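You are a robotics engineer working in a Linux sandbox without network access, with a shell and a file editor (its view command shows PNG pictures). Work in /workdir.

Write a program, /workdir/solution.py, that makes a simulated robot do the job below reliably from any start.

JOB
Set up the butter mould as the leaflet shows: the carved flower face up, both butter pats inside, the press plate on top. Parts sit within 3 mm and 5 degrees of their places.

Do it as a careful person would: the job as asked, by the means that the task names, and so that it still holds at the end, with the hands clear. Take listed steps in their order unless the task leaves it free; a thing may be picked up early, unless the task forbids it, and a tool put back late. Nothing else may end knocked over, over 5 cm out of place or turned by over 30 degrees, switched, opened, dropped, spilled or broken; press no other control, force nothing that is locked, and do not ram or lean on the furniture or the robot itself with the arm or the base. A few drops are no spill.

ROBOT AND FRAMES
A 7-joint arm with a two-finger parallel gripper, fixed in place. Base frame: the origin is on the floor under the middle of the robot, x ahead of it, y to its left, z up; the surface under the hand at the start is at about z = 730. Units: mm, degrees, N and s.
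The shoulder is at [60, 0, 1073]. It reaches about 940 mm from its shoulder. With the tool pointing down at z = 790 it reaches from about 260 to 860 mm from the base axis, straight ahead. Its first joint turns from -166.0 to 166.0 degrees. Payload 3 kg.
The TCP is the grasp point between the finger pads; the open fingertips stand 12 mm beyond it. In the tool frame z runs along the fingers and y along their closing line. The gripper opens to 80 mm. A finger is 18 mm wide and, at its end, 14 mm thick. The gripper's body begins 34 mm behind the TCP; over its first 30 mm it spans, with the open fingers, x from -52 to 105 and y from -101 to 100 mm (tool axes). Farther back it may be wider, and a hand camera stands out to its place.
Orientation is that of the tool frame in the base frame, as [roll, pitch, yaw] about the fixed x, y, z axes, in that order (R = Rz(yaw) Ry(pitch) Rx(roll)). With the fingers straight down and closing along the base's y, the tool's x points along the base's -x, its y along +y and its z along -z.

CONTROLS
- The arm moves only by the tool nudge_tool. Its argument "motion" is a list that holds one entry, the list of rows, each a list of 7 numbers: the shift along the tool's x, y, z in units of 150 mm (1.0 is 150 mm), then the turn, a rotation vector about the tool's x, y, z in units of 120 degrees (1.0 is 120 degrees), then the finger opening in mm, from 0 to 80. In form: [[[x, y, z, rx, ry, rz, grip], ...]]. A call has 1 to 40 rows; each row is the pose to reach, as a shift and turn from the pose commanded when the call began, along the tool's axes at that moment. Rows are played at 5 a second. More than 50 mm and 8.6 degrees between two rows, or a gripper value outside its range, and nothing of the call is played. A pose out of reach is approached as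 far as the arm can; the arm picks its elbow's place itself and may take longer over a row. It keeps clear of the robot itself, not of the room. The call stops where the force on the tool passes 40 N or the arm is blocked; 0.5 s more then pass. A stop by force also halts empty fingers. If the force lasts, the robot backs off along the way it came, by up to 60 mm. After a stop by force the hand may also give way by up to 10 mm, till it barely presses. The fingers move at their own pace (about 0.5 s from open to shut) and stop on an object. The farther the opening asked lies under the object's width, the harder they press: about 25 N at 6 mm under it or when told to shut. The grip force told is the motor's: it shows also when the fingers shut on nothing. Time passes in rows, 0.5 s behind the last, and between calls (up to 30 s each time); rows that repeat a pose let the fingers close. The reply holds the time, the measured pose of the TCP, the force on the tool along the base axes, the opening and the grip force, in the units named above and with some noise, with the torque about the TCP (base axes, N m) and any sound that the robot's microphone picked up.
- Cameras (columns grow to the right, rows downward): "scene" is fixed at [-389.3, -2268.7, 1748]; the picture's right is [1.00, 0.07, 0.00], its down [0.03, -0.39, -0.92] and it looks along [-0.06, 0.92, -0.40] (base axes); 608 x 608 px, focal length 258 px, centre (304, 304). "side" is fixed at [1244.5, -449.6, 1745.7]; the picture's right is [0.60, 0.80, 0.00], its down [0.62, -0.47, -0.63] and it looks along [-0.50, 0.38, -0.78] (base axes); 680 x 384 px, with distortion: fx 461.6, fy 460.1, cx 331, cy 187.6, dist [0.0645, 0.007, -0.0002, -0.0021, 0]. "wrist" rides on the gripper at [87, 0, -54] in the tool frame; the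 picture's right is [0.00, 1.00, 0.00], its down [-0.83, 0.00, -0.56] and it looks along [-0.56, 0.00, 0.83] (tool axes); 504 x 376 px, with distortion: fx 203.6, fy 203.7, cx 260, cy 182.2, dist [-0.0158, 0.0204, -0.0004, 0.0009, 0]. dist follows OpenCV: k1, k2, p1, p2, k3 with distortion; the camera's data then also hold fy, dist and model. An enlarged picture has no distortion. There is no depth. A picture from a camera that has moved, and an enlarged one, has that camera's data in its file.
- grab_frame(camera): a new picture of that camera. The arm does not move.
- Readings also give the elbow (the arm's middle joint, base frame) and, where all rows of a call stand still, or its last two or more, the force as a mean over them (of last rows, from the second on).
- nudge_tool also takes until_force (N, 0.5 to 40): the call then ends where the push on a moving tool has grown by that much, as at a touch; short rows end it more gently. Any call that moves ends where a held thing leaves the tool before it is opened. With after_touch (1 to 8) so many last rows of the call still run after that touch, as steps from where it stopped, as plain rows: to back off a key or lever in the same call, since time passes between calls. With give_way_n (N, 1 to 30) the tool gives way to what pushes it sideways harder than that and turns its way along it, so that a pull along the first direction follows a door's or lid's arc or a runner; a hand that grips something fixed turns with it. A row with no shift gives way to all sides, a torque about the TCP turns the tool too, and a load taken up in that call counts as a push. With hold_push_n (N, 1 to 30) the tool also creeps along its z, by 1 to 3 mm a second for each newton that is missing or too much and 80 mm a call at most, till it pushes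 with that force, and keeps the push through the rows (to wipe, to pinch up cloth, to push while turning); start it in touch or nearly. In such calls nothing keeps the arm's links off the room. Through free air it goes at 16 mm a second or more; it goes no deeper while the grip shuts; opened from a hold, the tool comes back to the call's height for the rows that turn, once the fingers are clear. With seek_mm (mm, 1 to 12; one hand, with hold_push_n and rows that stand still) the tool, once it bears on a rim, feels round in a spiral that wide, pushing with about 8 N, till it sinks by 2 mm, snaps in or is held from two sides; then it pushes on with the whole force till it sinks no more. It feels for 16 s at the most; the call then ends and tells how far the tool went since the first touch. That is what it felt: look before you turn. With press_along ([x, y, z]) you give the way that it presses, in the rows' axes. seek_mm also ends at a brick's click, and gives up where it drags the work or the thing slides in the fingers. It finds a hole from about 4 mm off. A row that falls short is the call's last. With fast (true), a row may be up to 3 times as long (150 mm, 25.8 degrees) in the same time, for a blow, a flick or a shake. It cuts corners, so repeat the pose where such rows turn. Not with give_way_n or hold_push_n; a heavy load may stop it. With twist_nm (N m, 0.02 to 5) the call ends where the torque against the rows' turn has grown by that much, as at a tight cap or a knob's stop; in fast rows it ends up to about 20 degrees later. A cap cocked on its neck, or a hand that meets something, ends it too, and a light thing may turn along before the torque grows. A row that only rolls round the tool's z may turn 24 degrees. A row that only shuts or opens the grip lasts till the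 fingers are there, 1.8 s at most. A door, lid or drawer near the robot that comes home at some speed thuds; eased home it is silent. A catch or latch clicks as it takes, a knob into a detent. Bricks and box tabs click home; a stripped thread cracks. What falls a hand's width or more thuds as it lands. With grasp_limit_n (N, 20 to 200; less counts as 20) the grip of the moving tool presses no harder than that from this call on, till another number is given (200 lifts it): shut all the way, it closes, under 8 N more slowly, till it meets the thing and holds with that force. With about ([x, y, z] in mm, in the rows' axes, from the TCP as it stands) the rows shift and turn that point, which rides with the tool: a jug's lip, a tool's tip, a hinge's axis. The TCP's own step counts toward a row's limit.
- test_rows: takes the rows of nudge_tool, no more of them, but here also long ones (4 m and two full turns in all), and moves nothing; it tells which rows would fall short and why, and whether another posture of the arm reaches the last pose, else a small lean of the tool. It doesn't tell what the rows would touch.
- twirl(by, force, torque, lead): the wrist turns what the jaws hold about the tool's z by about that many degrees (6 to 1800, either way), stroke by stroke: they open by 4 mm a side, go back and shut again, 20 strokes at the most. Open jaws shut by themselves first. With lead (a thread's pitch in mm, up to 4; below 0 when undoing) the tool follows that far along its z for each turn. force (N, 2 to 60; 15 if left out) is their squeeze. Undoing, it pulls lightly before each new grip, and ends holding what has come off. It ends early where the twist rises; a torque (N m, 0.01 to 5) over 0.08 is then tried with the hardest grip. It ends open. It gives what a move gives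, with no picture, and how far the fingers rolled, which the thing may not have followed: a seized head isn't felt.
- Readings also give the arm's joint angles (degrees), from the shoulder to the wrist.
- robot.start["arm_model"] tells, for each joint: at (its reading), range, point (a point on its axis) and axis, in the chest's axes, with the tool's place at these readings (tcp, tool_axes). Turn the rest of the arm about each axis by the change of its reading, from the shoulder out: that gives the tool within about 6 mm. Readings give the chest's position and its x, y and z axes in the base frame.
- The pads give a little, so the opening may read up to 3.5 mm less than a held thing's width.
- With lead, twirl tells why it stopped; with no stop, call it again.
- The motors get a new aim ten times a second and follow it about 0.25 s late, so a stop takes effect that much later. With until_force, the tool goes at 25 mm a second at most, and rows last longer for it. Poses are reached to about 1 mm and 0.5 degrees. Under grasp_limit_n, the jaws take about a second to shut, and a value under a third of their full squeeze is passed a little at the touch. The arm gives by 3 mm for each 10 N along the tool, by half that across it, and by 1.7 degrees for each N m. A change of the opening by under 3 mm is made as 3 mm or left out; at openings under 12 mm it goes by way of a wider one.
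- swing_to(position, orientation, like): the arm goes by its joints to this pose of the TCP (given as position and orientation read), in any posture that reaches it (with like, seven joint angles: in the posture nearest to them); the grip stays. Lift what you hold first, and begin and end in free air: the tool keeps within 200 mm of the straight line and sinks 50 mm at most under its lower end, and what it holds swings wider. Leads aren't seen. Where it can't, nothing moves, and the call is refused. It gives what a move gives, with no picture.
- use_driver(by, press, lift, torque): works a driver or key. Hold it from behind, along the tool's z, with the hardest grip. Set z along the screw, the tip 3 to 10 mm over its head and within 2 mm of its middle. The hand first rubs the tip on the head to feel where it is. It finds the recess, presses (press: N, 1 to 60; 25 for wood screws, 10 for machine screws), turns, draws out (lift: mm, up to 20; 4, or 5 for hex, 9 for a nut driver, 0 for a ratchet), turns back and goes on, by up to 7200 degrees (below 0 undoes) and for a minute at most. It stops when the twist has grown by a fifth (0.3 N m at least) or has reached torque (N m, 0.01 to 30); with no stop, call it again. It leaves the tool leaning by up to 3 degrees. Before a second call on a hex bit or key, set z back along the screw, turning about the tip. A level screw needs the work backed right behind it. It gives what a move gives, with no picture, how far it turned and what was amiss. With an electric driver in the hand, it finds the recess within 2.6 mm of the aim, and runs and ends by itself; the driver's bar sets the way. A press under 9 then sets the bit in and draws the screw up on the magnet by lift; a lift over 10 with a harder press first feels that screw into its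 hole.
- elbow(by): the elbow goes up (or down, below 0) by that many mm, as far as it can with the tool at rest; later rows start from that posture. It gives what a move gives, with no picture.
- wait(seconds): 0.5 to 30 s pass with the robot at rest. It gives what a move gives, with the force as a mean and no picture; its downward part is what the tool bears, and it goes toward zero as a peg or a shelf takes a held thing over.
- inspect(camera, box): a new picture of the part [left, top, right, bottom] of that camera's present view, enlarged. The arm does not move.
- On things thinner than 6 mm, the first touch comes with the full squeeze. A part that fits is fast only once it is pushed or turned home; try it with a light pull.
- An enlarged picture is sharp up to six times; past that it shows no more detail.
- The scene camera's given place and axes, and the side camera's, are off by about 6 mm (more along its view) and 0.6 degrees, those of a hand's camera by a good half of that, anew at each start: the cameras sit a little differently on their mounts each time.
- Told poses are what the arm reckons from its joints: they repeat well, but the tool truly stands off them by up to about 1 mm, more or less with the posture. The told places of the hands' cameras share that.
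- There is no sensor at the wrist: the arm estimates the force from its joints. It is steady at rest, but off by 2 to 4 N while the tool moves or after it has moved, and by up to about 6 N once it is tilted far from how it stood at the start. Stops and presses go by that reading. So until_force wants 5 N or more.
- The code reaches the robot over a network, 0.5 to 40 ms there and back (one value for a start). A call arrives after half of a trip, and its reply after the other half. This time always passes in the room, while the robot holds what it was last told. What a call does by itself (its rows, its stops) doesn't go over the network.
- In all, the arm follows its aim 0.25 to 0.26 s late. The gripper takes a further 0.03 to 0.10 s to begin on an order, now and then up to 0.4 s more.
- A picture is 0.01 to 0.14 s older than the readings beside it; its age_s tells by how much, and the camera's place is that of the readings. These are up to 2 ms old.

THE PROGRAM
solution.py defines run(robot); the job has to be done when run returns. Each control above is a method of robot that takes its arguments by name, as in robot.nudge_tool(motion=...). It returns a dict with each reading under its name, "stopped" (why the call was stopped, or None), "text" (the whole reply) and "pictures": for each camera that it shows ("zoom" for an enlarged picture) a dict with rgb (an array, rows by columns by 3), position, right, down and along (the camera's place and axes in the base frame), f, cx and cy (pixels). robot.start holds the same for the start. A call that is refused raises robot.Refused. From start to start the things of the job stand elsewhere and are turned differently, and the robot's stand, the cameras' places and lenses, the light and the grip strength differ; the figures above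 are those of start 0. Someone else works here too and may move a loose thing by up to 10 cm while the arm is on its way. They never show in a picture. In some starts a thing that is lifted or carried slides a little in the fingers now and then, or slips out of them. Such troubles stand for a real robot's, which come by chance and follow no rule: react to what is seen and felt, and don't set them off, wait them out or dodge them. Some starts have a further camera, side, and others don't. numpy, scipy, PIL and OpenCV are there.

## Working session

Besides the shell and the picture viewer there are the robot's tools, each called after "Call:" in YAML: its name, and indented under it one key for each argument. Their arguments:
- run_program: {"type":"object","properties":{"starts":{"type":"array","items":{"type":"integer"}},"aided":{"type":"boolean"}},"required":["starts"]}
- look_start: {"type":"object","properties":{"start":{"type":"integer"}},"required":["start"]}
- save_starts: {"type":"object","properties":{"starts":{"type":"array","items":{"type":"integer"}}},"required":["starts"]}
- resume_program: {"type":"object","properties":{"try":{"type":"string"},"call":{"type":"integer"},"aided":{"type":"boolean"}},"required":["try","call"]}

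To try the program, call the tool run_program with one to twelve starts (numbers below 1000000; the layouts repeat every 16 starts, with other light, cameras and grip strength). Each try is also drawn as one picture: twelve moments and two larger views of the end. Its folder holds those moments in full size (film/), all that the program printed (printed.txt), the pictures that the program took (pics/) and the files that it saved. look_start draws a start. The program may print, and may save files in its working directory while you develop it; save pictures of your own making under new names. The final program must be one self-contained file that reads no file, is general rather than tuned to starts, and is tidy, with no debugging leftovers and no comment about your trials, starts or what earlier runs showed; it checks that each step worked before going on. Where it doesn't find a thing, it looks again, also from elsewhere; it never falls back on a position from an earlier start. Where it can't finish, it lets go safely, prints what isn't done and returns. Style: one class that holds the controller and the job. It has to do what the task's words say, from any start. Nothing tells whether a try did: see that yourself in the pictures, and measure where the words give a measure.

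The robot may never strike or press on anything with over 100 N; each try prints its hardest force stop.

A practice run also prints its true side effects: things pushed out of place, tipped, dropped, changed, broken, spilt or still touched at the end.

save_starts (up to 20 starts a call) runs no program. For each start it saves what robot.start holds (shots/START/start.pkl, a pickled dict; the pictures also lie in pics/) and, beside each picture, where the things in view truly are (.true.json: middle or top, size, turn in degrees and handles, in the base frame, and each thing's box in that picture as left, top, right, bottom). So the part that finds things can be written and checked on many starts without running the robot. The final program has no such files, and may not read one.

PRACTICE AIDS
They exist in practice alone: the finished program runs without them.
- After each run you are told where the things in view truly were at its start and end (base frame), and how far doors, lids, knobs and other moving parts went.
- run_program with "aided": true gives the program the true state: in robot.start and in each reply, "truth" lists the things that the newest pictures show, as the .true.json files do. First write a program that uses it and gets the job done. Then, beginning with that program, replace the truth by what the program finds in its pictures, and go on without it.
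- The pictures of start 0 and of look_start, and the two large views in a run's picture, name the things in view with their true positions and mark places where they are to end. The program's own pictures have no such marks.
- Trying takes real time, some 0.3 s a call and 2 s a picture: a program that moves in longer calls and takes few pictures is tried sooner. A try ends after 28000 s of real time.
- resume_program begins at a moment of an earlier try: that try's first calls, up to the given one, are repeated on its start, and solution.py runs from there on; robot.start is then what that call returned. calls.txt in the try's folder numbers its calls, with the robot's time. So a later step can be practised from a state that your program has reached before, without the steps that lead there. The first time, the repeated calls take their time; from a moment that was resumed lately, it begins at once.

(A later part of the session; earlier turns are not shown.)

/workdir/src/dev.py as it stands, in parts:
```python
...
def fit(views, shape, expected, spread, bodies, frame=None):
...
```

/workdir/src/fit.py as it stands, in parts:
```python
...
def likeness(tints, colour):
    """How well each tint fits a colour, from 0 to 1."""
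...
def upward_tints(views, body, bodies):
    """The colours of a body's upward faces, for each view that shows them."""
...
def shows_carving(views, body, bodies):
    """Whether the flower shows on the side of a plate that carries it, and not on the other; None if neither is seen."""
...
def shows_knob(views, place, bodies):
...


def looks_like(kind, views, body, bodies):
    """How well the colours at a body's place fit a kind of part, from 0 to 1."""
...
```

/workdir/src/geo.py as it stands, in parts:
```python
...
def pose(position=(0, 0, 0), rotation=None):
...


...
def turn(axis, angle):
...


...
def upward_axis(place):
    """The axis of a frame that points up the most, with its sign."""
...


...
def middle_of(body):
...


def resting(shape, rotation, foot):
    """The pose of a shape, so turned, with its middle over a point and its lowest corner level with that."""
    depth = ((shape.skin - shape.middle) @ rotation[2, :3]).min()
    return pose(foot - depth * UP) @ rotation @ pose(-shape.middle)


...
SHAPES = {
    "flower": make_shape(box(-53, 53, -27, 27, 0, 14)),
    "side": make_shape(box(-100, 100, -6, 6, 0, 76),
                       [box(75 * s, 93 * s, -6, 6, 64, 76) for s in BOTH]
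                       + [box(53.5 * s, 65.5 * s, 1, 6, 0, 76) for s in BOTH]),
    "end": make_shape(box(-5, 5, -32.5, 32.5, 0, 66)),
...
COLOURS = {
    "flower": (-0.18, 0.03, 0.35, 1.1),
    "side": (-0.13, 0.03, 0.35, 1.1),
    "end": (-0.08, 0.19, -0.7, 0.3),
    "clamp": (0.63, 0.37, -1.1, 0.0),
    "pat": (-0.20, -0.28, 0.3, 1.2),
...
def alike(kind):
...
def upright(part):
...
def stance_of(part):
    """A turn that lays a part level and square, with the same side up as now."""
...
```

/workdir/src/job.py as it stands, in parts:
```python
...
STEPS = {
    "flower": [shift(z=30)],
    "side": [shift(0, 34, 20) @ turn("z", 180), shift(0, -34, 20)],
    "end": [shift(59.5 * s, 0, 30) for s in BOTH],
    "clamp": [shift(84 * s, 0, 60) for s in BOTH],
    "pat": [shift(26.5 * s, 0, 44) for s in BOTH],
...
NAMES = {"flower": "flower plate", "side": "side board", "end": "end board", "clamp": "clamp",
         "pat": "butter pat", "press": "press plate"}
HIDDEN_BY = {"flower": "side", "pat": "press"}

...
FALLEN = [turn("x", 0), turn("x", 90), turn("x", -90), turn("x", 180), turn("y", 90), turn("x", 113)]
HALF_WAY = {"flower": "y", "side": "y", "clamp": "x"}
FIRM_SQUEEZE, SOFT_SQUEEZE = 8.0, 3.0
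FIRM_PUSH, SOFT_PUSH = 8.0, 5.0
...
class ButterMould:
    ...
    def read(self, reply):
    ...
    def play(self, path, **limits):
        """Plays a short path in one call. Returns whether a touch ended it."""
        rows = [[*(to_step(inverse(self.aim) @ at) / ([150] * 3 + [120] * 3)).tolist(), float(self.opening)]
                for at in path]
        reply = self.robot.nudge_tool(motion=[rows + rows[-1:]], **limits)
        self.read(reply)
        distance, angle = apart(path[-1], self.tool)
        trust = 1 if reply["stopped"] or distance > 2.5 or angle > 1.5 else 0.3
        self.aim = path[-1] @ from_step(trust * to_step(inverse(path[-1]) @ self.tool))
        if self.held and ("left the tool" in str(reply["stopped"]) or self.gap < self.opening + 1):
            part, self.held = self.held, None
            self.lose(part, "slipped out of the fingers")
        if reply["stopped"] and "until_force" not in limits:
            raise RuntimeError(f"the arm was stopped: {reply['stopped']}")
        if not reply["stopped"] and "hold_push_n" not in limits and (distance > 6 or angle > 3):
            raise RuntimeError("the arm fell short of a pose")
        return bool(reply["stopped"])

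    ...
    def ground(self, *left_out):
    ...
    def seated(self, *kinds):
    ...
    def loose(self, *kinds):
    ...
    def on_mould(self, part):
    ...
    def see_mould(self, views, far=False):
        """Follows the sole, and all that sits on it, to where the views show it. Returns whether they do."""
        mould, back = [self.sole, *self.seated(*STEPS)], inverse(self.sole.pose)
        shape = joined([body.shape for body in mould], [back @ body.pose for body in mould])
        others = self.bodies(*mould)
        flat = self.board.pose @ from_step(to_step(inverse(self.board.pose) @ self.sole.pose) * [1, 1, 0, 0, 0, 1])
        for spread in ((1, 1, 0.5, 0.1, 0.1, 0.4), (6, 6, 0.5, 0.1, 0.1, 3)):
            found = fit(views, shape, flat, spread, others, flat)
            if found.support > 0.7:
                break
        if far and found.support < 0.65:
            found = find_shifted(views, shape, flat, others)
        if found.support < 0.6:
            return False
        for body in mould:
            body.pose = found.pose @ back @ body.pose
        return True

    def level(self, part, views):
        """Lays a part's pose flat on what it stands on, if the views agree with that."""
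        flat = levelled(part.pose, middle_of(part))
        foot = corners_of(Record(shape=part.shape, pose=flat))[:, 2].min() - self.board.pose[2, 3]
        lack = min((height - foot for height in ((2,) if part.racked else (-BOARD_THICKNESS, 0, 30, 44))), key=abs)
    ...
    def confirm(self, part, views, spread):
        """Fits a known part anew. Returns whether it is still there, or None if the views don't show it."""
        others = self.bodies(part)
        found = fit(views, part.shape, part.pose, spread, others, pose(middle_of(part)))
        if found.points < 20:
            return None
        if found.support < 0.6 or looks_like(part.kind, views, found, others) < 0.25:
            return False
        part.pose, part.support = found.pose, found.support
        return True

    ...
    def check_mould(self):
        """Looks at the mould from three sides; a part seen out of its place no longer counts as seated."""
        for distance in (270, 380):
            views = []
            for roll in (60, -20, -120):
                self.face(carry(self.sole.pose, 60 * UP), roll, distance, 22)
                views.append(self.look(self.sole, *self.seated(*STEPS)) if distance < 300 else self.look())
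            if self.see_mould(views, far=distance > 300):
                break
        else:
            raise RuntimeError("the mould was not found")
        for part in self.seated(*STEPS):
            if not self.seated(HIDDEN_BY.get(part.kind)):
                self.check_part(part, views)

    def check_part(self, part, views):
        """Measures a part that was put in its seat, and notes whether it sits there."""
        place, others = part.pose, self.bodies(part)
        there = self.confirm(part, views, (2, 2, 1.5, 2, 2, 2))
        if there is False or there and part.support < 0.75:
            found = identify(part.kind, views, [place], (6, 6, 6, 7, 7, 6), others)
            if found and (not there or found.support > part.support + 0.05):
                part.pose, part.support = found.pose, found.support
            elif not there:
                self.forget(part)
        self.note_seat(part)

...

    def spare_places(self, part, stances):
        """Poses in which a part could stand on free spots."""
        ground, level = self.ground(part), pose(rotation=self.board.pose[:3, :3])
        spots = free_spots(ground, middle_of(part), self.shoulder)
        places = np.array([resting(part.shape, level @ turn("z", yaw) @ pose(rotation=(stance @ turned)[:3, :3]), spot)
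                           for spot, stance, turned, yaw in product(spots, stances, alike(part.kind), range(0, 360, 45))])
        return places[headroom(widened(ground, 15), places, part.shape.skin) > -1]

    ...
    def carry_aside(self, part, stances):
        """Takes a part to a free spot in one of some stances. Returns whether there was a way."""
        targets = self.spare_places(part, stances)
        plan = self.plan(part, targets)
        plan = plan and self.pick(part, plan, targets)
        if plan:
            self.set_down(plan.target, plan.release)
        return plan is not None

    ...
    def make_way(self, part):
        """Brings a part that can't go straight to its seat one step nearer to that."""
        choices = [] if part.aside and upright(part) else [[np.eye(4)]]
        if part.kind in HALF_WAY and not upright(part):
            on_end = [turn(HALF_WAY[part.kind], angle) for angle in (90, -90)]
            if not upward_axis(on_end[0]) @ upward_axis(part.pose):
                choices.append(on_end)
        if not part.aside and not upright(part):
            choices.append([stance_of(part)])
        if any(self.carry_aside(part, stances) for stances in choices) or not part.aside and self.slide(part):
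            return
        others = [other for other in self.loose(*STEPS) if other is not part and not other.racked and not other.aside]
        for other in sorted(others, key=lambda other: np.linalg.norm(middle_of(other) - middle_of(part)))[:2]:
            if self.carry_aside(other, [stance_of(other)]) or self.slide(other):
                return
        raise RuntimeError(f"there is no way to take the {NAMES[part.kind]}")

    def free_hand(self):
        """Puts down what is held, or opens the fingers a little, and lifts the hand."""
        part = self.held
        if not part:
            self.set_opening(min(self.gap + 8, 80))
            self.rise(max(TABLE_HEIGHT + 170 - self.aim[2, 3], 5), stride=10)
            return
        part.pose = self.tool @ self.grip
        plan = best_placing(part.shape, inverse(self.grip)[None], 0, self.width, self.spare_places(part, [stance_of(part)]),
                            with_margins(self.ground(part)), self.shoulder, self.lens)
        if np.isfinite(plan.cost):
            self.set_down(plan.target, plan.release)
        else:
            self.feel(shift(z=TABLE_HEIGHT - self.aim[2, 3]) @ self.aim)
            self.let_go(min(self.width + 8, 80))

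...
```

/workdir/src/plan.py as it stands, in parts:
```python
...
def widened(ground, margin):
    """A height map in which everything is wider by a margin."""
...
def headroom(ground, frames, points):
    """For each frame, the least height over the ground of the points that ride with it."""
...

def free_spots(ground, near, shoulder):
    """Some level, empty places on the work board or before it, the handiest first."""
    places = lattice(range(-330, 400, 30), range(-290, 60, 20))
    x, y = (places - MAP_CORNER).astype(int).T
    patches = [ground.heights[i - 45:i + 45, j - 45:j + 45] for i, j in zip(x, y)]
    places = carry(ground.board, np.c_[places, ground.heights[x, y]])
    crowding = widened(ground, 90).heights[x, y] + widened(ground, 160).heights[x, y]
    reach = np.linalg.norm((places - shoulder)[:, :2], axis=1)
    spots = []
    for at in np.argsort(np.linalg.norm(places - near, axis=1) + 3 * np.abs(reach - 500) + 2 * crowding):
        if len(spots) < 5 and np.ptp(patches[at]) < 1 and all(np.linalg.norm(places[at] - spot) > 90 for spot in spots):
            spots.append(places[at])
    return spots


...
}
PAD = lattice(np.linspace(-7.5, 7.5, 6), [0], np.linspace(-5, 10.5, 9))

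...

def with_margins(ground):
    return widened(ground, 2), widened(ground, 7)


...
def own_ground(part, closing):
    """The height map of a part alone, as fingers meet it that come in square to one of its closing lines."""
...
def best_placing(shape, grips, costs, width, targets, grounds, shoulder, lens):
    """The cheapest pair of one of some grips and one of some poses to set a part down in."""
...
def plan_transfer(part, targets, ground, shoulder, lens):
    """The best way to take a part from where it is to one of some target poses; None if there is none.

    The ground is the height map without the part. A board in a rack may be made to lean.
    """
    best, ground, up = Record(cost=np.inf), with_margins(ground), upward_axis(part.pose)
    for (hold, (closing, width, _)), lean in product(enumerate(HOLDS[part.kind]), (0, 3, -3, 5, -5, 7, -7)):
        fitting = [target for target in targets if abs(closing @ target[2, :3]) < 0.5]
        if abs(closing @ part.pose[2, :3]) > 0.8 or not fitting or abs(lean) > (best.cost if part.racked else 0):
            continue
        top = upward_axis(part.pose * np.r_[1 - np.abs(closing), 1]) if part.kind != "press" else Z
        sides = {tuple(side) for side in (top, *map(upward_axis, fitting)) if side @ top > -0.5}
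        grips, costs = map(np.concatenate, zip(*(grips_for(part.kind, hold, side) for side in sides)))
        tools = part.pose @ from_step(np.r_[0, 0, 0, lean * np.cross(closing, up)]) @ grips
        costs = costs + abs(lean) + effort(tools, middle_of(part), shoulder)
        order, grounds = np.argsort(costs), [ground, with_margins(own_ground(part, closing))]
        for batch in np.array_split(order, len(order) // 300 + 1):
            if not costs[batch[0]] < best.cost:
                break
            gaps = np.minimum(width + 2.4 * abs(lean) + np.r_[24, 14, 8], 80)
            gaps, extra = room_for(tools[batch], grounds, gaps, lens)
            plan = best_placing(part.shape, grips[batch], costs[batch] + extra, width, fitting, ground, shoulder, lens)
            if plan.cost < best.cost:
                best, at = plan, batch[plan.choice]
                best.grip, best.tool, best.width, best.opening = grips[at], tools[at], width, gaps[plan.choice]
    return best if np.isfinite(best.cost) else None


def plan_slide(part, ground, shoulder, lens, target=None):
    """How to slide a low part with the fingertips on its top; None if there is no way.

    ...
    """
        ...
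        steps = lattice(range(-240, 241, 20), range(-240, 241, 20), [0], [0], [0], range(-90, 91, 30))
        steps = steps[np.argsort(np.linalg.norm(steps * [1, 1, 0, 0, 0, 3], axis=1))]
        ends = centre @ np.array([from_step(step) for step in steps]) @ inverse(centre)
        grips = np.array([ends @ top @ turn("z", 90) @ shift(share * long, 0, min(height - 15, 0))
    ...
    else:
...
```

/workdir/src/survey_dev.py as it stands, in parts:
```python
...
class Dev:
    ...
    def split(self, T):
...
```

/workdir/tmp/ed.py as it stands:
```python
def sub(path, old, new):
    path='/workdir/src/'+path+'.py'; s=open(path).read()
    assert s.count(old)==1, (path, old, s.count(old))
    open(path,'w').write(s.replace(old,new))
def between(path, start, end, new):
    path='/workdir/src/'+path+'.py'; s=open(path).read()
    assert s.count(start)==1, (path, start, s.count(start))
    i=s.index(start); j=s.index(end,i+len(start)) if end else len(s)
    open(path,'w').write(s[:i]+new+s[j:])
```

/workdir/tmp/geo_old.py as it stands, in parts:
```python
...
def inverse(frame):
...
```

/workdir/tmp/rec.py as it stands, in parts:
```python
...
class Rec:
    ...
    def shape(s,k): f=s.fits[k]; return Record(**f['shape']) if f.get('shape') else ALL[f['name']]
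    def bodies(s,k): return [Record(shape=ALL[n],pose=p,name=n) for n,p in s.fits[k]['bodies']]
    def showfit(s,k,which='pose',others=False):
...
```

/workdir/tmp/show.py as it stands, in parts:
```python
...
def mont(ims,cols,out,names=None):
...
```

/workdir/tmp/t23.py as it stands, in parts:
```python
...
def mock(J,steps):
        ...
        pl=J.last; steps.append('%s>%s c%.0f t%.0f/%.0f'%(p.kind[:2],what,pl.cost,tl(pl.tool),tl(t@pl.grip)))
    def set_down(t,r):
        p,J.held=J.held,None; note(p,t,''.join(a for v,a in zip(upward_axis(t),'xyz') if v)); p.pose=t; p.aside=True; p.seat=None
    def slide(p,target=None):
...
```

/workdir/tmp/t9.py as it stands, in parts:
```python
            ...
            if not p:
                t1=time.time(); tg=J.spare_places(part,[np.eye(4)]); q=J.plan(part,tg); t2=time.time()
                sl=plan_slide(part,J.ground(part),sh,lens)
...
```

View /workdir/tmp/a.png

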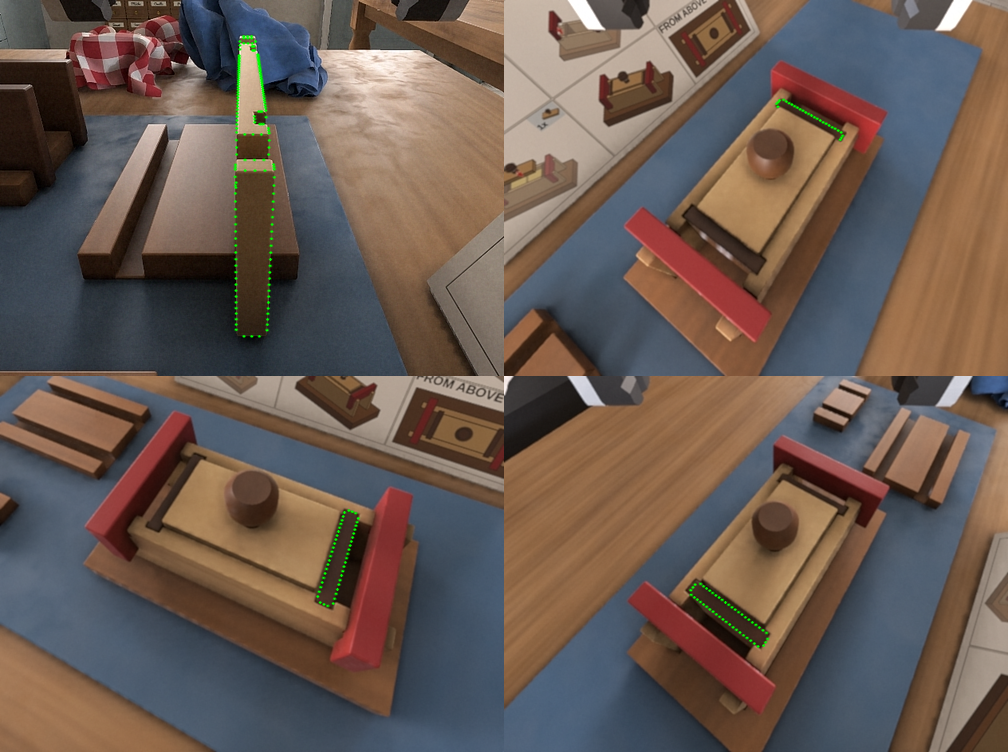

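```bash
cd /workdir && python3 - <<'EOF'
exec(open('/workdir/tmp/ed.py').read())
sub('job','''        if found.support < 0.6 or looks_like(part.kind, views, found, others) < 0.25:
''','''        plain = found.support > 0.9 and found.points > 100
        if found.support < 0.6 or not plain and looks_like(part.kind, views, found, others) < 0.25:
''')
sub('job','HIDDEN_BY = {"flower": "side", "pat": "press"}','HIDDEN_BY = {"flower": "side", "end": "press", "pat": "press"}')
sub('job','''        for part in self.seated(*STEPS):
            if not self.seated(HIDDEN_BY.get(part.kind)):
                self.check_part(part, views)
''','''        for part in self.parts:
            if self.on_mould(part) and (part.seat is None or not self.seated(HIDDEN_BY.get(part.kind))):
                self.check_part(part, views)
''')
sub('job','if found and (not there or found.support > part.support + 0.05):','if found and (not there or found.support > max(part.support + 0.05, 0.82)):')
sub('job','''        for body in mould:
            body.pose = found.pose @ back @ body.pose
        return True
''','''        for body in mould:
            body.pose = found.pose @ back @ body.pose
        for view in views if len(views) > 1 else []:
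            seen = fit([view], shape, found.pose, (1, 1, 1, 0.2, 0.2, 0.2), others)
            if seen.support > 0.7:
                view.camera = found.pose @ inverse(seen.pose) @ view.camera
        return True
''')
sub('job','(distance > 6 or angle > 3)','(distance > 10 or angle > 4)')

sub('plan','''def with_margins(ground):
    return widened(ground, 2), widened(ground, 7)
''','''def with_margins(ground, least=2):
    return widened(ground, least), widened(ground, 7)
''')
sub('plan','with_margins(own_ground(part, closing))','with_margins(own_ground(part, closing), 1)')
sub('plan','''def free_spots(ground, near, shoulder):''','''def free_spots(ground, near, shoulder, count):''')
sub('plan','if len(spots) < 5 and','if len(spots) < count and')
sub('plan','''def plan_slide(''','''def spare_places(part, stances, ground, shoulder, count=5):
    """Poses in which a part could stand on a few free spots."""
    level = pose(rotation=ground.board[:3, :3])
    spots = free_spots(ground, middle_of(part), shoulder, count)
    places = np.array([resting(part.shape, level @ turn("z", yaw) @ stance, spot)
                       for spot, stance, yaw in product(spots, stances, range(0, 360, 45))]).reshape(-1, 4, 4)
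    return places[headroom(widened(ground, 15), places, part.shape.skin) > -1]


def with_alike(kind, places):
    return [place @ turned for place, turned in product(places, alike(kind))]


def next_stances(part):
    """The stances that bring a part one step nearer to upright: on its end, if it can't be righted at once."""
    on_end = [turn(HALF_WAY[part.kind], angle) for angle in (90, -90) if part.kind in HALF_WAY]
    if on_end and not upright(part) and not upward_axis(on_end[0]) @ upward_axis(part.pose):
        return on_end
    return [np.eye(4)]


def handy_places(part, stances, ground, shoulder, lens):
    """Spare places for a part; if it is not upright there, only those from which it is easy to take further."""
    places, costs = spare_places(part, stances, ground, shoulder, 2), []
    for place in places:
        there = Record(kind=part.kind, shape=part.shape, pose=place, racked=False)
        if upright(there):
            return with_alike(part.kind, spare_places(part, stances, ground, shoulder))
        targets = with_alike(part.kind, spare_places(there, next_stances(there), ground, shoulder, 1))
        plan = plan_transfer(there, targets, ground, shoulder, lens)
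        costs.append(plan.cost if plan else np.inf)
    return with_alike(part.kind, places[np.array(costs) < min(costs, default=0) + 1.5])


def plan_slide(''')
sub('plan','''        steps = steps[np.argsort(np.linalg.norm(steps * [1, 1, 0, 0, 0, 3], axis=1))]
''','''        steps = steps[np.argsort(np.linalg.norm(steps * [1, 1, 0, 0, 0, 3], axis=1))[1:]]
''')
sub('plan','''PAD = lattice''','''HALF_WAY = {"flower": "y", "side": "y", "clamp": "x"}
PAD = lattice''')
sub('job','''HALF_WAY = {"flower": "y", "side": "y", "clamp": "x"}
''','')
between('job','    def spare_places(','    def set_down(','')
sub('job','''        targets = self.spare_places(part, stances)
''','''        targets = handy_places(part, stances, self.ground(part), self.shoulder, self.lens)
''')
between('job','        choices = [] if part.aside','    def free_hand(','''        choices = [] if part.aside and upright(part) else [[np.eye(4)]]
        if not upright(part):
            choices += [next_stances(part)] * (len(next_stances(part)) > 1) + [[stance_of(part)]] * (not part.aside)
        if any(self.carry_aside(part, stances) for stances in choices) or self.slide(part):
            return
        for other in sorted(self.loose(*STEPS), key=lambda other: distance_between(part, other)):
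            if 0 < distance_between(part, other) < 170 and not other.racked and not other.aside:
                if self.carry_aside(other, [stance_of(other)]) or self.slide(other):
                    return
        raise RuntimeError(f"there is no way to take the {NAMES[part.kind]}")

''')
sub('geo','''def resting(''','''def distance_between(first, second):
    return np.linalg.norm(middle_of(first) - middle_of(second))


def resting(''')
between('job','        plan = best_placing(part.shape, inverse(self.grip)[None]','        if np.isfinite(plan.cost):','''        ground = self.ground(part)
        places = spare_places(part, [stance_of(part)], ground, self.shoulder)
        plan = best_placing(part.shape, inverse(self.grip)[None], 0, self.width, places, with_margins(ground),
                            self.shoulder, self.lens)
''')
EOF
sed -i 's/tg=J.spare_places(part,\[np.eye(4)\])/tg=handy_places(part,[np.eye(4)],J.ground(part),sh,lens)/' tmp/t9.py
export OMP_NUM_THREADS=1; (timeout 570 python3 tmp/t23.py side 2,3,6,7,8,9,11,14,17 > tmp/o1.txt 2>&1 & (timeout 300 python3 tmp/t23.py clamp 3,6,12,18,16; timeout 260 python3 tmp/t23.py end 3,7,14) > tmp/o2.txt 2>&1; wait); cat tmp/o1.txt tmp/o2.txt
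```

```text
2 OK   side up-y tilt0 at[ 14 -14  50] si>x c10 t38/53|si>z c6 t30/60|si>seat c1 t8/8 45s
3 OK   side up+y tilt11 at[-95 -39  42] si>x c8 t41/60|si>z c6 t30/60|si>seat c0 t0/0 44s
6 OK   side up+y tilt19 at[-52  85  30] si>x c7 t18/60|si>z c5 t60/30|si>seat c1 t0/0 43s
7 FAIL side up+y tilt38 at[-16 -77  28]  63s
8 OK   side up+y tilt15 at[-62  89  34] si>x c6 t16/60|si>seat c1 t8/8|si>z c6 t30/60|si>seat c1 t0/0 42s
9 FAIL side up+y tilt24 at[10 95 23]  66s
11 OK   side up+y tilt11 at[-93 -30  42] si>x c8 t21/60|si>z c5 t60/30|si>seat c1 t0/0 43s
14 FAIL side up-y tilt0 at[-238   82   22]  63s
17 OK   side up+y tilt20 at[-20  80  31] si>x c6 t11/60|si>z c6 t30/60|si>seat c1 t0/0 50s
3 OK   clamp up+x tilt0 at[ 58 -33 104] cl>y c10 t30/60|cl>z c5 t60/30|cl>seat c2 t0/0 43s
6 OK   clamp up-x tilt0 at[165   0   8] cl>x c5 t8/8|cl>y c7 t30/60|cl>z c5 t60/30|cl>seat c2 t0/0 96s
12 OK   clamp up+x tilt0 at[355 -89   8] cl>seat c2 t0/0|cl>y c7 t45/45|cl>z c5 t30/60|cl>seat c2 t0/0 33s
18 OK   clamp up+x tilt0 at[274 -50   8] cl>seat c2 t0/0|cl>x c4 t0/0|cl>y c7 t30/60|cl>z c5 t60/30|cl>seat c2 t0/0 73s
16 OK   clamp up+x tilt0 at[367 -62   8] cl>y c9 t30/60|cl>z c5 t60/30|cl>seat c2 t0/0 39s
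3 OK   end up+x tilt0 at[-169  -21    5] en>x c5 t0/0|en>z c9 t53/38|en>seat c0 t0/0 26s
7 FAIL end up-x tilt30 at[-166  -11   21] en>seat c0 t0/0 28s
14 OK   end up-x tilt0 at[-243  -60   21] en>z c9 t38/53|en>seat c0 t0/0 4s
```

```bash
cd /workdir && grep -n -B5 "^! \(insert\|pick\).*slipped" runs/023_start8/log.txt | cut -c1-200; grep "< discover" runs/023_start8/log.txt | tail -2;  grep "see_work" runs/023_start8/log.txt | awk 'NR%4==1' | cut -c1-150; grep "misfit pat" runs/023_start{8,9,11}/log.txt | cut -c1-80; sed -n '/advance flower/,/^> build/p' runs/023_start14/log.txt | cut -c1-200 | tail -22
```

```text
607-< plan cost=2.47 grip=[  0.    0.   40.5  -0.   -0.  -90. ] w=49 open=73.0 rel=61 target=[ 26.52   0.    70.     0.    -0.   180.  ]
608-    play 4 [ 183.64 -168.82   87.81] err [0.14 0.39 0.29] gap=72.6 g=0.1 F=[-1.5, -0.5, -1.0] str=408 J=[36, 17, 3, 138, -2, 25, -45] 
609-    play 11 u [ 183.17 -168.4    31.02] err [0.17 0.01 0.07] gap=72.6 g=0.1 F=[-1.3, 0.0, 0.2] str=418 J=[36, 26, 2, 136, -3, 18, -44] 
610-    play 4 [ 183.17 -168.54   31.12] err [ 0.23  0.1  -0.05] gap=47.5 g=5.8 F=[-1.4, 0.0, -0.1] str=416 J=[36, 26, 2, 137, -3, 17, -44] 
611-    play 5 [ 183.25 -168.61   49.02] err [0.26 0.06 0.06] gap=45.6 g=0.0 F=[-1.4, -0.9, -2.4] str=412 J=[36, 23, 3, 138, -3, 19, -44] stopped in row 6: the held thing left the tool; the commande
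612:! pick: RuntimeError('the butter pat slipped out of the fingers')
< discover True [353.57 137.64   1.1    0.01  -0.33 151.06] s=0.95 c=0.98
< discover True [ 183.95 -167.37   31.67 -169.    -61.79    0.27] s=0.97 c=0.97
< see_work seat [ 0. -0. 30. -0.  0.  0.] grip [42.05  0.77 14.5  -0.02  1.5   0.29]
< see_work seat [  0. -34.  20.  -0.  -0.  -0.] grip [  0.25  -0.92  68.6   11.83  -0.09 179.52]
< see_work seat [ -0.  34.  20.  -0.  -0. 180.] grip [42.73  0.9  62.94 -0.02 29.18 -0.19]
< see_work seat [59.7   0.1  30.    0.    0.   -0.27] grip [-0.87 -0.59 44.1   0.72 -0.65 90.02]
< see_work seat [-59.35   0.11  30.    -0.     0.    -0.01] grip [-0.84 -0.76 43.79  0.71 -0.87 89.99]
< see_work seat [-84.51   0.35  60.    -0.     0.    -0.15] grip [  0.84   0.55  53.53  -0.28  -0.37 -89.99]
< see_work seat [83.77 -0.12 60.    0.   -0.    0.22] grip [  0.59   0.72  54.72  -4.8   -4.87 -89.89]
< see_work seat [-26.4    0.03  44.    -0.    -0.     0.13] grip [  0.63   0.3   40.87   0.08   0.08 -90.03]
< see_work seat [26.36  0.15 44.    0.   -0.    0.12] grip [  -0.47    0.52    1.57 -127.28  127.08    0.22]
< see_work seat [ 0.04  0.03 86.   -0.   -0.    0.11] grip [  0.17  -0.67  41.09 -12.08 -12.51 -88.72]
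runs/023_start8/log.txt:< misfit pat [1.4  0.22]
runs/023_start8/log.txt:< misfit pat [0.94 0.31]
runs/023_start8/log.txt:< misfit pat [1.07 0.53]
runs/023_start9/log.txt:< misfit pat [1.6  0.98]
runs/023_start9/log.txt:< misfit pat [1.34 0.34]
runs/023_start11/log.txt:< misfit pat [1.31 1.13]
runs/023_start11/log.txt:< misfit pat [0.96 0.77]
    play 4 [-6.46 34.67 78.17] err [0. 0. 0.] gap=24.2 g=0.1 F=[-0.6, -0.5, 0.5] str=660 J=[67, 53, -2, 74, -22, 63, -58] 
    play 7 [ -6.36  34.22 113.77] err [-0.99  0.5   2.52] gap=24.2 g=0.0 F=[-0.6, 0.0, 0.3] str=657 J=[67, 50, -2, 75, -22, 65, -58] 
    play 3 [ -6.32  33.99 159.07] err [ 0.12  0.28 -0.28] gap=79.6 g=0.1 F=[-0.6, -0.3, 1.6] str=658 J=[66, 46, -2, 75, -22, 69, -60] 
> check_placed side 0 t=292 call=149 cpu=54
    play 5 [ -7.19  34.56 220.77] err [ 0.21 -0.19 -0.08] gap=79.6 g=0.1 F=[-0.8, 0.2, 0.0] str=635 J=[55, 36, 7, 83, -5, 61, -67] 
    play 1 [ -7.26  34.48 220.67] err [ 0.14 -0.12  0.02] gap=79.6 g=0.1 F=[-0.6, -0.1, -0.2] str=635 J=[55, 36, 7, 83, -5, 61, -67] 
      fit#175 mould v [40, 41] d [-0.26  0.08  0.24  0.16 -0.13  0.03] s=0.99 e=0.27 n=568
      fit#176 side v [40, 41] [  1.31  35.21  19.64  -0.34  -0.76 179.67] d [-1.   -1.26 -0.58 -0.57  0.3  -0.29] s=0.96 e=0.24 n=336
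< misfit side [1.51 0.62]
> advance side t=295 call=153 cpu=54
< plan cost=8.19 grip=[ 91.     0.    59.    46.59   0.   173.87] w=12 open=36.0 rel=24 target=[  0. -34.  20.  -0.   0.   0.]
> pick side   t=295 call=153 cpu=55
    play 6 [-164.04   93.01  139.69] err [-0.38  0.34  0.61] gap=79.6 g=0.0 F=[-0.1, 0.9, 0.2] str=704 J=[54, 65, 22, 52, 10, 56, -78] 
    play 1 u [-163.91   93.14  133.79] err [-0.34  0.2   0.39] gap=79.6 g=0.0 F=[1.4, 0.8, 1.5] str=704 J=[54, 66, 22, 52, 10, 55, -78] 
      fit#177 side v [42] [-253.49   93.07    2.82   -0.26   -0.06    0.02] d [ 0.95 -0.14  0.12 -0.19  0.08  0.11] s=1.00 e=0.11 n=171
! pick: RuntimeError('the side board is no longer where it was')
! advance: RuntimeError('the side board is no longer where it was')
! build: RuntimeError('the side board is no longer where it was')
> free_hand t=299 call=157 cpu=55
    play 4 [-163.91   93.14  133.79] err [-0.24  0.14  0.27] gap=79.6 g=0.1 F=[1.5, 0.7, 1.5] str=704 J=[54, 66, 22, 52, 10, 55, -78] 
    play 3 [-163.71   93.35  160.39] err [-0.04 -0.04  0.14] gap=79.6 g=0.0 F=[-0.5, 0.7, -0.6] str=703 J=[53, 63, 22, 53, 10, 57, -77] 
> build  t=302 call=159 cpu=55
```

```bash
cd /workdir && grep -n -B12 "^! .*flower plate is no longer" runs/023_start14/log.txt | cut -c1-190 | head -16;  grep "< discover" runs/023_start14/log.txt | sed -n '9p;11p'
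```

```text
203-      fit#115 flower v [18] [ 143.05  133.84   14.68  -19.22 -178.57   -0.82] d [-0.04 -0.11 -0.48 -0.01 -0.29  0.1 ] s=1.00 e=0.08 n=130
204-< slide True [142.99 133.83   0.87   0.27  -0.64 167.61]
205-> advance flower t=135 call=67 cpu=34
206-< plan none
207-> make_way flower t=135 call=67 cpu=35
208-> carry_aside flower  t=135 call=67 cpu=35
209-< plan none
210-< carry_aside False
211-> slide flower t=135 call=67 cpu=36
212-    play 4 [143.56 138.53  97.96] err [0.61 0.64 0.02] gap=80.0 g=0.0 F=[0.5, -1.0, 1.3] str=661 J=[62, 57, -19, 73, 17, 38, 9] 
213-    play 5 u [144.24 138.72  69.16] err [ 0.55 -0.02  0.92] gap=80.0 g=0.1 F=[0.2, -0.4, 2.0] str=665 J=[61, 60, -18, 71, 17, 36, 9] 
214-      fit#116 flower v [19] [143.09 133.75   0.69   0.27  -0.84 167.66] d [-0.11  0.06 -0.18 -0.13 -0.01  0.06] s=0.99 e=0.11 n=136
215:! slide: RuntimeError('the flower plate is no longer where it was')
216:! make_way: RuntimeError('the flower plate is no longer where it was')
217:! advance: RuntimeError('the flower plate is no longer where it was')
218:! build: RuntimeError('the flower plate is no longer where it was')
< discover True [  36.6   125.86    0.77   -0.08    0.15 -177.18] s=0.84 c=0.80
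< discover True [142.42 134.57   0.11   0.04   0.01 -12.46] s=0.97 c=0.86
```

```bash
cd /workdir && sed -n '/> slide flower/,/< slide/p' runs/023_start14/log.txt | grep -v "fit#" | cut -c1-190 | head -14; python3 - <<'EOF'
exec(open('/workdir/tmp/rec.py').read().split("if __name__")[0])
r=Rec('023_start14'); f=r.fits[116]; v=r.view(19); b=Record(shape=SHAPES['flower'],pose=f['pose'])
for t in upward_tints([v],b,r.bodies(116)): print(len(t),np.percentile(t,[10,50,90],axis=0), likeness(t,COLOURS['flower']).mean())
print(shows_carving([v],b,r.bodies(116)), shows_knob([v],b.pose,r.bodies(116)))
mont([i[::-1,::-1] for i in [r.view(17).rgb]+r.showfit(116)],2,'/workdir/tmp/a.png')
EOF
```

```text
> slide flower t=89 call=56 cpu=32
    play 16 [ 35.45 131.41 103.83] err [-0.53  0.94 -1.28] gap=80.0 g=0.1 F=[0.1, 1.0, 0.2] str=666 J=[68, 57, -17, 71, 18, 39, 0] 
    play 6 u [ 36.28 131.18  70.33] err [-0.01  0.11 -0.56] gap=80.0 g=0.1 F=[1.0, 1.0, 1.3] str=669 J=[67, 60, -16, 70, 18, 37, 0] 
    play 4 [ 36.21 131.25  70.43] err [-0.1   0.14 -0.47] gap=49.9 g=0.2 F=[0.9, 1.2, 1.5] str=669 J=[67, 60, -16, 70, 18, 37, 0] 
    play 7 u [ 37.17 130.89  31.53] err [ 0.22 -0.05 -0.39] gap=49.9 g=0.0 F=[2.5, 1.0, 2.0] str=675 J=[66, 65, -15, 67, 18, 35, 0] 
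    play 6 p h [ 36.53 131.96  28.33] err [0.02 0.54 3.08] gap=49.9 g=0.0 F=[-0.2, -1.1, 8.9] str=677 J=[66, 66, -15, 66, 18, 35, 0] 
    play 13 p h [128.95 124.34  28.15] err [0.11 1.55 0.07] gap=50.3 g=0.2 F=[-0.9, 3.1, 5.2] str=659 J=[63, 62, -18, 74, 20, 32, 8] 
    play 12 p h [223.85 116.94  27.86] err [-0.23  0.09  0.34] gap=49.9 g=1.0 F=[-1.2, 2.0, 7.9] str=653 J=[59, 62, -22, 76, 22, 32, 16] 
    play 4 [224.72 115.64  43.16] err [ 1.77 -1.29  4.58] gap=49.9 g=0.0 F=[1.1, 1.2, -0.5] str=651 J=[60, 60, -23, 77, 21, 34, 16] 
    play 4 [224.33 115.42  92.56] err [0.46 0.31 0.5 ] gap=80.0 g=0.0 F=[0.8, 0.8, 0.9] str=644 J=[61, 55, -24, 80, 20, 37, 17] 
< slide True [142.99 133.83   0.87   0.27  -0.64 167.61]
> slide flower t=135 call=67 cpu=36
    play 4 [143.56 138.53  97.96] err [0.61 0.64 0.02] gap=80.0 g=0.0 F=[0.5, -1.0, 1.3] str=661 J=[62, 57, -19, 73, 17, 38, 9] 
    play 5 u [144.24 138.72  69.16] err [ 0.55 -0.02  0.92] gap=80.0 g=0.1 F=[0.2, -0.4, 2.0] str=665 J=[61, 60, -18, 71, 17, 36, 9] 
136 [[-0.2  -0.13  0.01]
 [-0.19 -0.    0.58]
 [-0.07  0.02  0.64]] 0.7585052
True True
```

View /workdir/tmp/a.png

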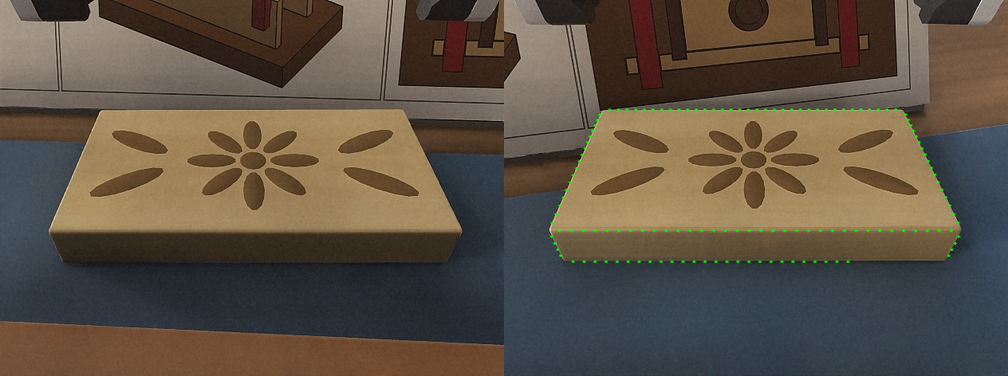

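```bash
cd /workdir && wc -l src/*.py && cat build.sh && cat src/geo.py
```

```text
   94 src/dev.py
  334 src/fit.py
  252 src/geo.py
  713 src/job.py
  297 src/plan.py
  115 src/survey_dev.py
 1805 total
#!/bin/bash
cd /workdir; cat src/geo.py src/fit.py src/plan.py src/job.py > solution.py
[ "$1" = final ] || cat src/dev.py >> solution.py
python3 -c "import ast;ast.parse(open('solution.py').read())"
"""Sets up the butter mould as the leaflet shows, guided by the wrist camera and by touch.

Lengths are in mm and angles in degrees; poses are 4 x 4 matrices. A part's origin is the middle
of its underside. The mould's frame is the sole's: x along it, y towards the leaflet, z up.
A body is a record of a shape and its pose.
"""
from functools import lru_cache
from itertools import permutations, product
from types import SimpleNamespace as Record

import cv2
import numpy as np
from numpy.linalg import inv as inverse
from scipy.ndimage import gaussian_filter1d, maximum_filter1d
from scipy.optimize import least_squares
from scipy.spatial.transform import Rotation

UP = np.array([0.0, 0.0, 1.0])
X, Y, Z = np.eye(3)
BOTH = (1, -1)


# ---------------------------------------------------------------- poses

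def pose(position=(0, 0, 0), rotation=None):
    matrix = np.eye(4)
    matrix[:3, 3] = position
    if rotation is not None:
        matrix[:3, :3] = rotation
    return matrix


def shift(x=0.0, y=0.0, z=0.0):
    return pose((x, y, z))


def turn(axis, angle):
    return pose(rotation=Rotation.from_euler(axis, angle, degrees=True).as_matrix())


def carry(frame, points):
    return np.asarray(points, float) @ frame[:3, :3].T + frame[:3, 3]


def from_step(step):
    """The pose of a shift and a rotation vector, given as six numbers."""
    return pose(step[:3], Rotation.from_rotvec(step[3:], degrees=True).as_matrix())


def to_step(frame):
    return np.r_[frame[:3, 3], Rotation.from_matrix(frame[:3, :3]).as_rotvec(degrees=True)]


def apart(first, second):
    """The distance and the angle between two poses."""
    return np.linalg.norm(to_step(inverse(first) @ second).reshape(2, 3), axis=1)


def unit(vectors):
    return vectors / np.maximum(np.linalg.norm(vectors, axis=-1, keepdims=True), 1e-9)


def dot(first, second):
    return (first * second).sum(-1, keepdims=True)


def heading(vectors):
    return np.degrees(np.arctan2(vectors[..., 1], vectors[..., 0]))


def wrap(angle):
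    return (angle + 180) % 360 - 180


def upward_axis(place):
    """The axis of a frame that points up the most, with its sign."""
    axis = np.abs(place[2, :3]).argmax()
    return np.eye(3)[axis] * np.sign(place[2, axis])


def levelled(place, point):
    """A frame turned about a point till its most upward axis points straight up."""
    righting = Rotation.align_vectors([UP], [place[:3, :3] @ upward_axis(place)])[0]
    return pose(point, righting.as_matrix()) @ pose(-point) @ place


def lattice(*axes):
    """All combinations of the given values, one to a row."""
    return np.stack(np.meshgrid(*axes, indexing="ij"), -1).reshape(-1, len(axes)).astype(float)


# ---------------------------------------------------------------- shapes made of boxes

def box(x0, x1, y0, y1, z0, z1):
    return np.sort(np.array([[x0, y0, z0], [x1, y1, z1]], float), axis=0)


def bounds_of(boxes):
    return np.array([boxes[:, 0].min(0), boxes[:, 1].max(0)])


def inside(points, boxes):
    return ((points[..., None, :] > boxes[:, 0]) & (points[..., None, :] < boxes[:, 1])).all(-1).any(-1)


def ray_spans(starts, rays, boxes):
    """How far along each ray it enters and leaves each box."""
    starts, rays = starts[..., None, :], np.where(np.abs(rays) < 1e-9, 1e-9, rays)[..., None, :]
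    first, second = (boxes[:, 0] - starts) / rays, (boxes[:, 1] - starts) / rays
    return np.minimum(first, second).max(-1), np.maximum(first, second).min(-1)


def surface(boxes, spacing):
    """Points on the outer faces of a set of boxes, and the normals there."""
    points, normals = [], []
    for corners, axis, end in product(boxes, range(3), range(2)):
        lines = [np.linspace(low, high, int(np.ceil((high - low) / spacing)) + 1) for low, high in corners.T]
        lines[axis] = corners[end, axis:axis + 1]
        points.append(lattice(*lines))
        normals.append(np.tile(np.eye(3)[axis] * (2 * end - 1), (len(points[-1]), 1)))
    points, normals = np.vstack(points), np.vstack(normals)
    outer = ~inside(points + 0.1 * normals, boxes + [[-0.01], [0.01]])
    return points[outer], normals[outer]


def outer_edges(grid, filled, bevel, spacing):
    """Points along the convex edges of a grid's filled cells: place, direction and both normals."""
    edges, axes = [], np.eye(3)
    for along in range(3):
        first, second = (along + 1) % 3, (along + 2) % 3
        padded = np.pad(filled.transpose(first, second, along), 1)
        for i, j, a, b in product(range(len(grid[first])), range(len(grid[second])), range(2), range(2)):
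            around = padded[i:i + 2, j:j + 2]
            convex = around[a, b] & (around.sum((0, 1)) == 1)
            for low, high in grid[along][np.flatnonzero(np.diff(convex))].reshape(-1, 2):
                low, high = low + bevel + 0.5, high - bevel - 0.5
                count = int(np.clip(round((high - low) / spacing), 3, 40))
                for at in low + (np.arange(count) + 0.5) / count * (high - low):
                    point = grid[first][i] * axes[first] + grid[second][j] * axes[second] + at * axes[along]
                    edges.append([point, axes[along], (1 - 2 * a) * axes[first], (1 - 2 * b) * axes[second]])
    return np.array(edges)


def make_shape(solid, cuts=(), extras=(), bevel=1.0, spacing=3.0):
    """The shape of a box less some cuts. Extras hide and collide, but give no edges to fit."""
    every = np.array([solid, *cuts])
    grid = [np.unique(every[:, :, axis]) for axis in range(3)]
    cells = np.stack(np.meshgrid(*[(line[1:] + line[:-1]) / 2 for line in grid], indexing="ij"), -1)
    filled = ~inside(cells, every[1:])
    boxes, left = [], filled.copy()
    while left.any():
        low = np.argwhere(left)[0]
        high = low + 1
        for axis, more in enumerate(np.eye(3, dtype=int)):
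            while high[axis] < left.shape[axis] and filled[tuple(map(slice, low, high + more))].all():
                high += more
        left[tuple(map(slice, low, high))] = False
        boxes.append([[grid[axis][i] for axis, i in enumerate(end)] for end in (low, high)])
    skin, normals = surface(np.array(boxes), 2 * spacing)
    boxes = np.array([*boxes, *extras])
    return Record(boxes=boxes, bevel=bevel, edges=outer_edges(grid, filled, bevel, spacing), skin=skin,
                  normals=normals, middle=solid.mean(0), bounds=bounds_of(boxes))


def joined(shapes, places):
    """One shape made of several that stand square to each other."""
    boxes, edges = [], []
    for shape, place in zip(shapes, places):
        boxes.append(np.sort(carry(place, shape.boxes), axis=1))
        if shape.bevel < 2:
            edges.append(shape.edges @ place[:3, :3].T + np.outer([1, 0, 0, 0], place[:3, 3]))
    boxes = np.vstack(boxes)
    return Record(boxes=boxes, bevel=0.6, edges=np.vstack(edges), middle=shapes[0].middle, bounds=bounds_of(boxes))


def corners_of(body):
    return carry(body.pose, lattice(*body.shape.bounds.T))


def middle_of(body):
    return carry(body.pose, body.shape.middle)


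def distance_between(first, second):
    return np.linalg.norm(middle_of(first) - middle_of(second))


def resting(shape, rotation, foot):
    """The pose of a shape, so turned, with its middle over a point and its lowest corner level with that."""
    depth = ((shape.skin - shape.middle) @ rotation[2, :3]).min()
    return pose(foot - depth * UP) @ rotation @ pose(-shape.middle)


# ---------------------------------------------------------------- the things of the job

TABLE_HEIGHT, BOARD_THICKNESS = 730.0, 10.0
WORK_BOARD = make_shape(box(-380, 380, -140, 140, -BOARD_THICKNESS, 0), spacing=20, bevel=0.3,
                        extras=[box(-325, -185, 3, 107, 0, 16), box(-343, -237, -99, -51, 0, 16)])
LEAFLET = make_shape(box(-210, 210, 0, 3, 0, 305), extras=[box(-210, 210, 3, 150, 0, 305)], bevel=0, spacing=6)
LEAFLET_ZONE = make_shape(box(-350, 350, -18, 160, 0, 320), spacing=100)
LEAFLET_PLACE = shift(0, 170, -BOARD_THICKNESS) @ turn("x", -30)
SOLE = make_shape(box(-125, 125, -65, 65, 0, 30), [box(-101, 101, 27 * s, 41 * s, 20, 30) for s in BOTH],
                  [box(28 * s, 36 * s, -4, 4, 30, 36) for s in BOTH], bevel=0.3, spacing=4)
KNOB_HEIGHT = 42.0
SHAPES = {
    "flower": make_shape(box(-53, 53, -27, 27, 0, 14)),
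    "side": make_shape(box(-100, 100, -6, 6, 0, 76),
                       [box(75 * s, 93 * s, -6, 6, 64, 76) for s in BOTH]
                       + [box(53.5 * s, 65.5 * s, 1, 6, 0, 76) for s in BOTH]),
    "end": make_shape(box(-5, 5, -32.5, 32.5, 0, 66)),
    "clamp": make_shape(box(-8, 8, -53, 53, 0, 52), [box(-8, 8, -41, 41, 0, 24)]),
    "pat": make_shape(box(-24.5, 24.5, -25, 25, 0, 42), bevel=5),
    "press": make_shape(box(-53, 53, -27, 27, 2, 16),
                        extras=[box(-45, 45, -19, 19, 0, 2), box(-8, 8, -8, 8, 16, 28), box(-16, 16, -16, 16, 28, 54)]),
}

# Colours of upward faces as logarithms, less the sole's: red/green, blue/green, least and most green.
COLOURS = {
    "flower": (-0.18, 0.03, 0.35, 1.1),
    "side": (-0.13, 0.03, 0.35, 1.1),
    "end": (-0.08, 0.19, -0.7, 0.3),
    "clamp": (0.63, 0.37, -1.1, 0.0),
    "pat": (-0.20, -0.28, 0.3, 1.2),
    "press": (-0.14, 0.05, 0.3, 1.0),
    "knob": (-0.06, 0.17, -1.2, 0.1),
}
PALE_WOOD = ("flower", "side", "press")


# The turns about its middle that leave a part as it was, and those that change it only a little.
SAME = {"flower": ["z"], "side": [], "end": ["z", "x", "y"], "clamp": ["z"], "pat": ["z", "x", "y"], "press": ["z"]}
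NEARLY_SAME = {"flower": [("x", 180)], "side": [("z", 180)], "end": [("x", 90)], "pat": [("z", 90)]}
NEARLY_SQUARE = ("end", "pat")


def own_turns(kind, turns):
    """No turn, and the given ones about a part's middle."""
    middle = pose(SHAPES[kind].middle)
    return [np.eye(4), *(middle @ turn(*one) @ inverse(middle) for one in turns)]


def alike(kind):
    return own_turns(kind, [(axis, 180) for axis in SAME[kind]])


def upright(part):
    return any((part.pose @ turned)[2, 2] > 0.75 for turned in alike(part.kind))


def stance_of(part):
    """A turn that lays a part level and square, with the same side up as now."""
    return pose(rotation=Rotation.align_vectors([UP], [upward_axis(part.pose)])[0].as_matrix())
```

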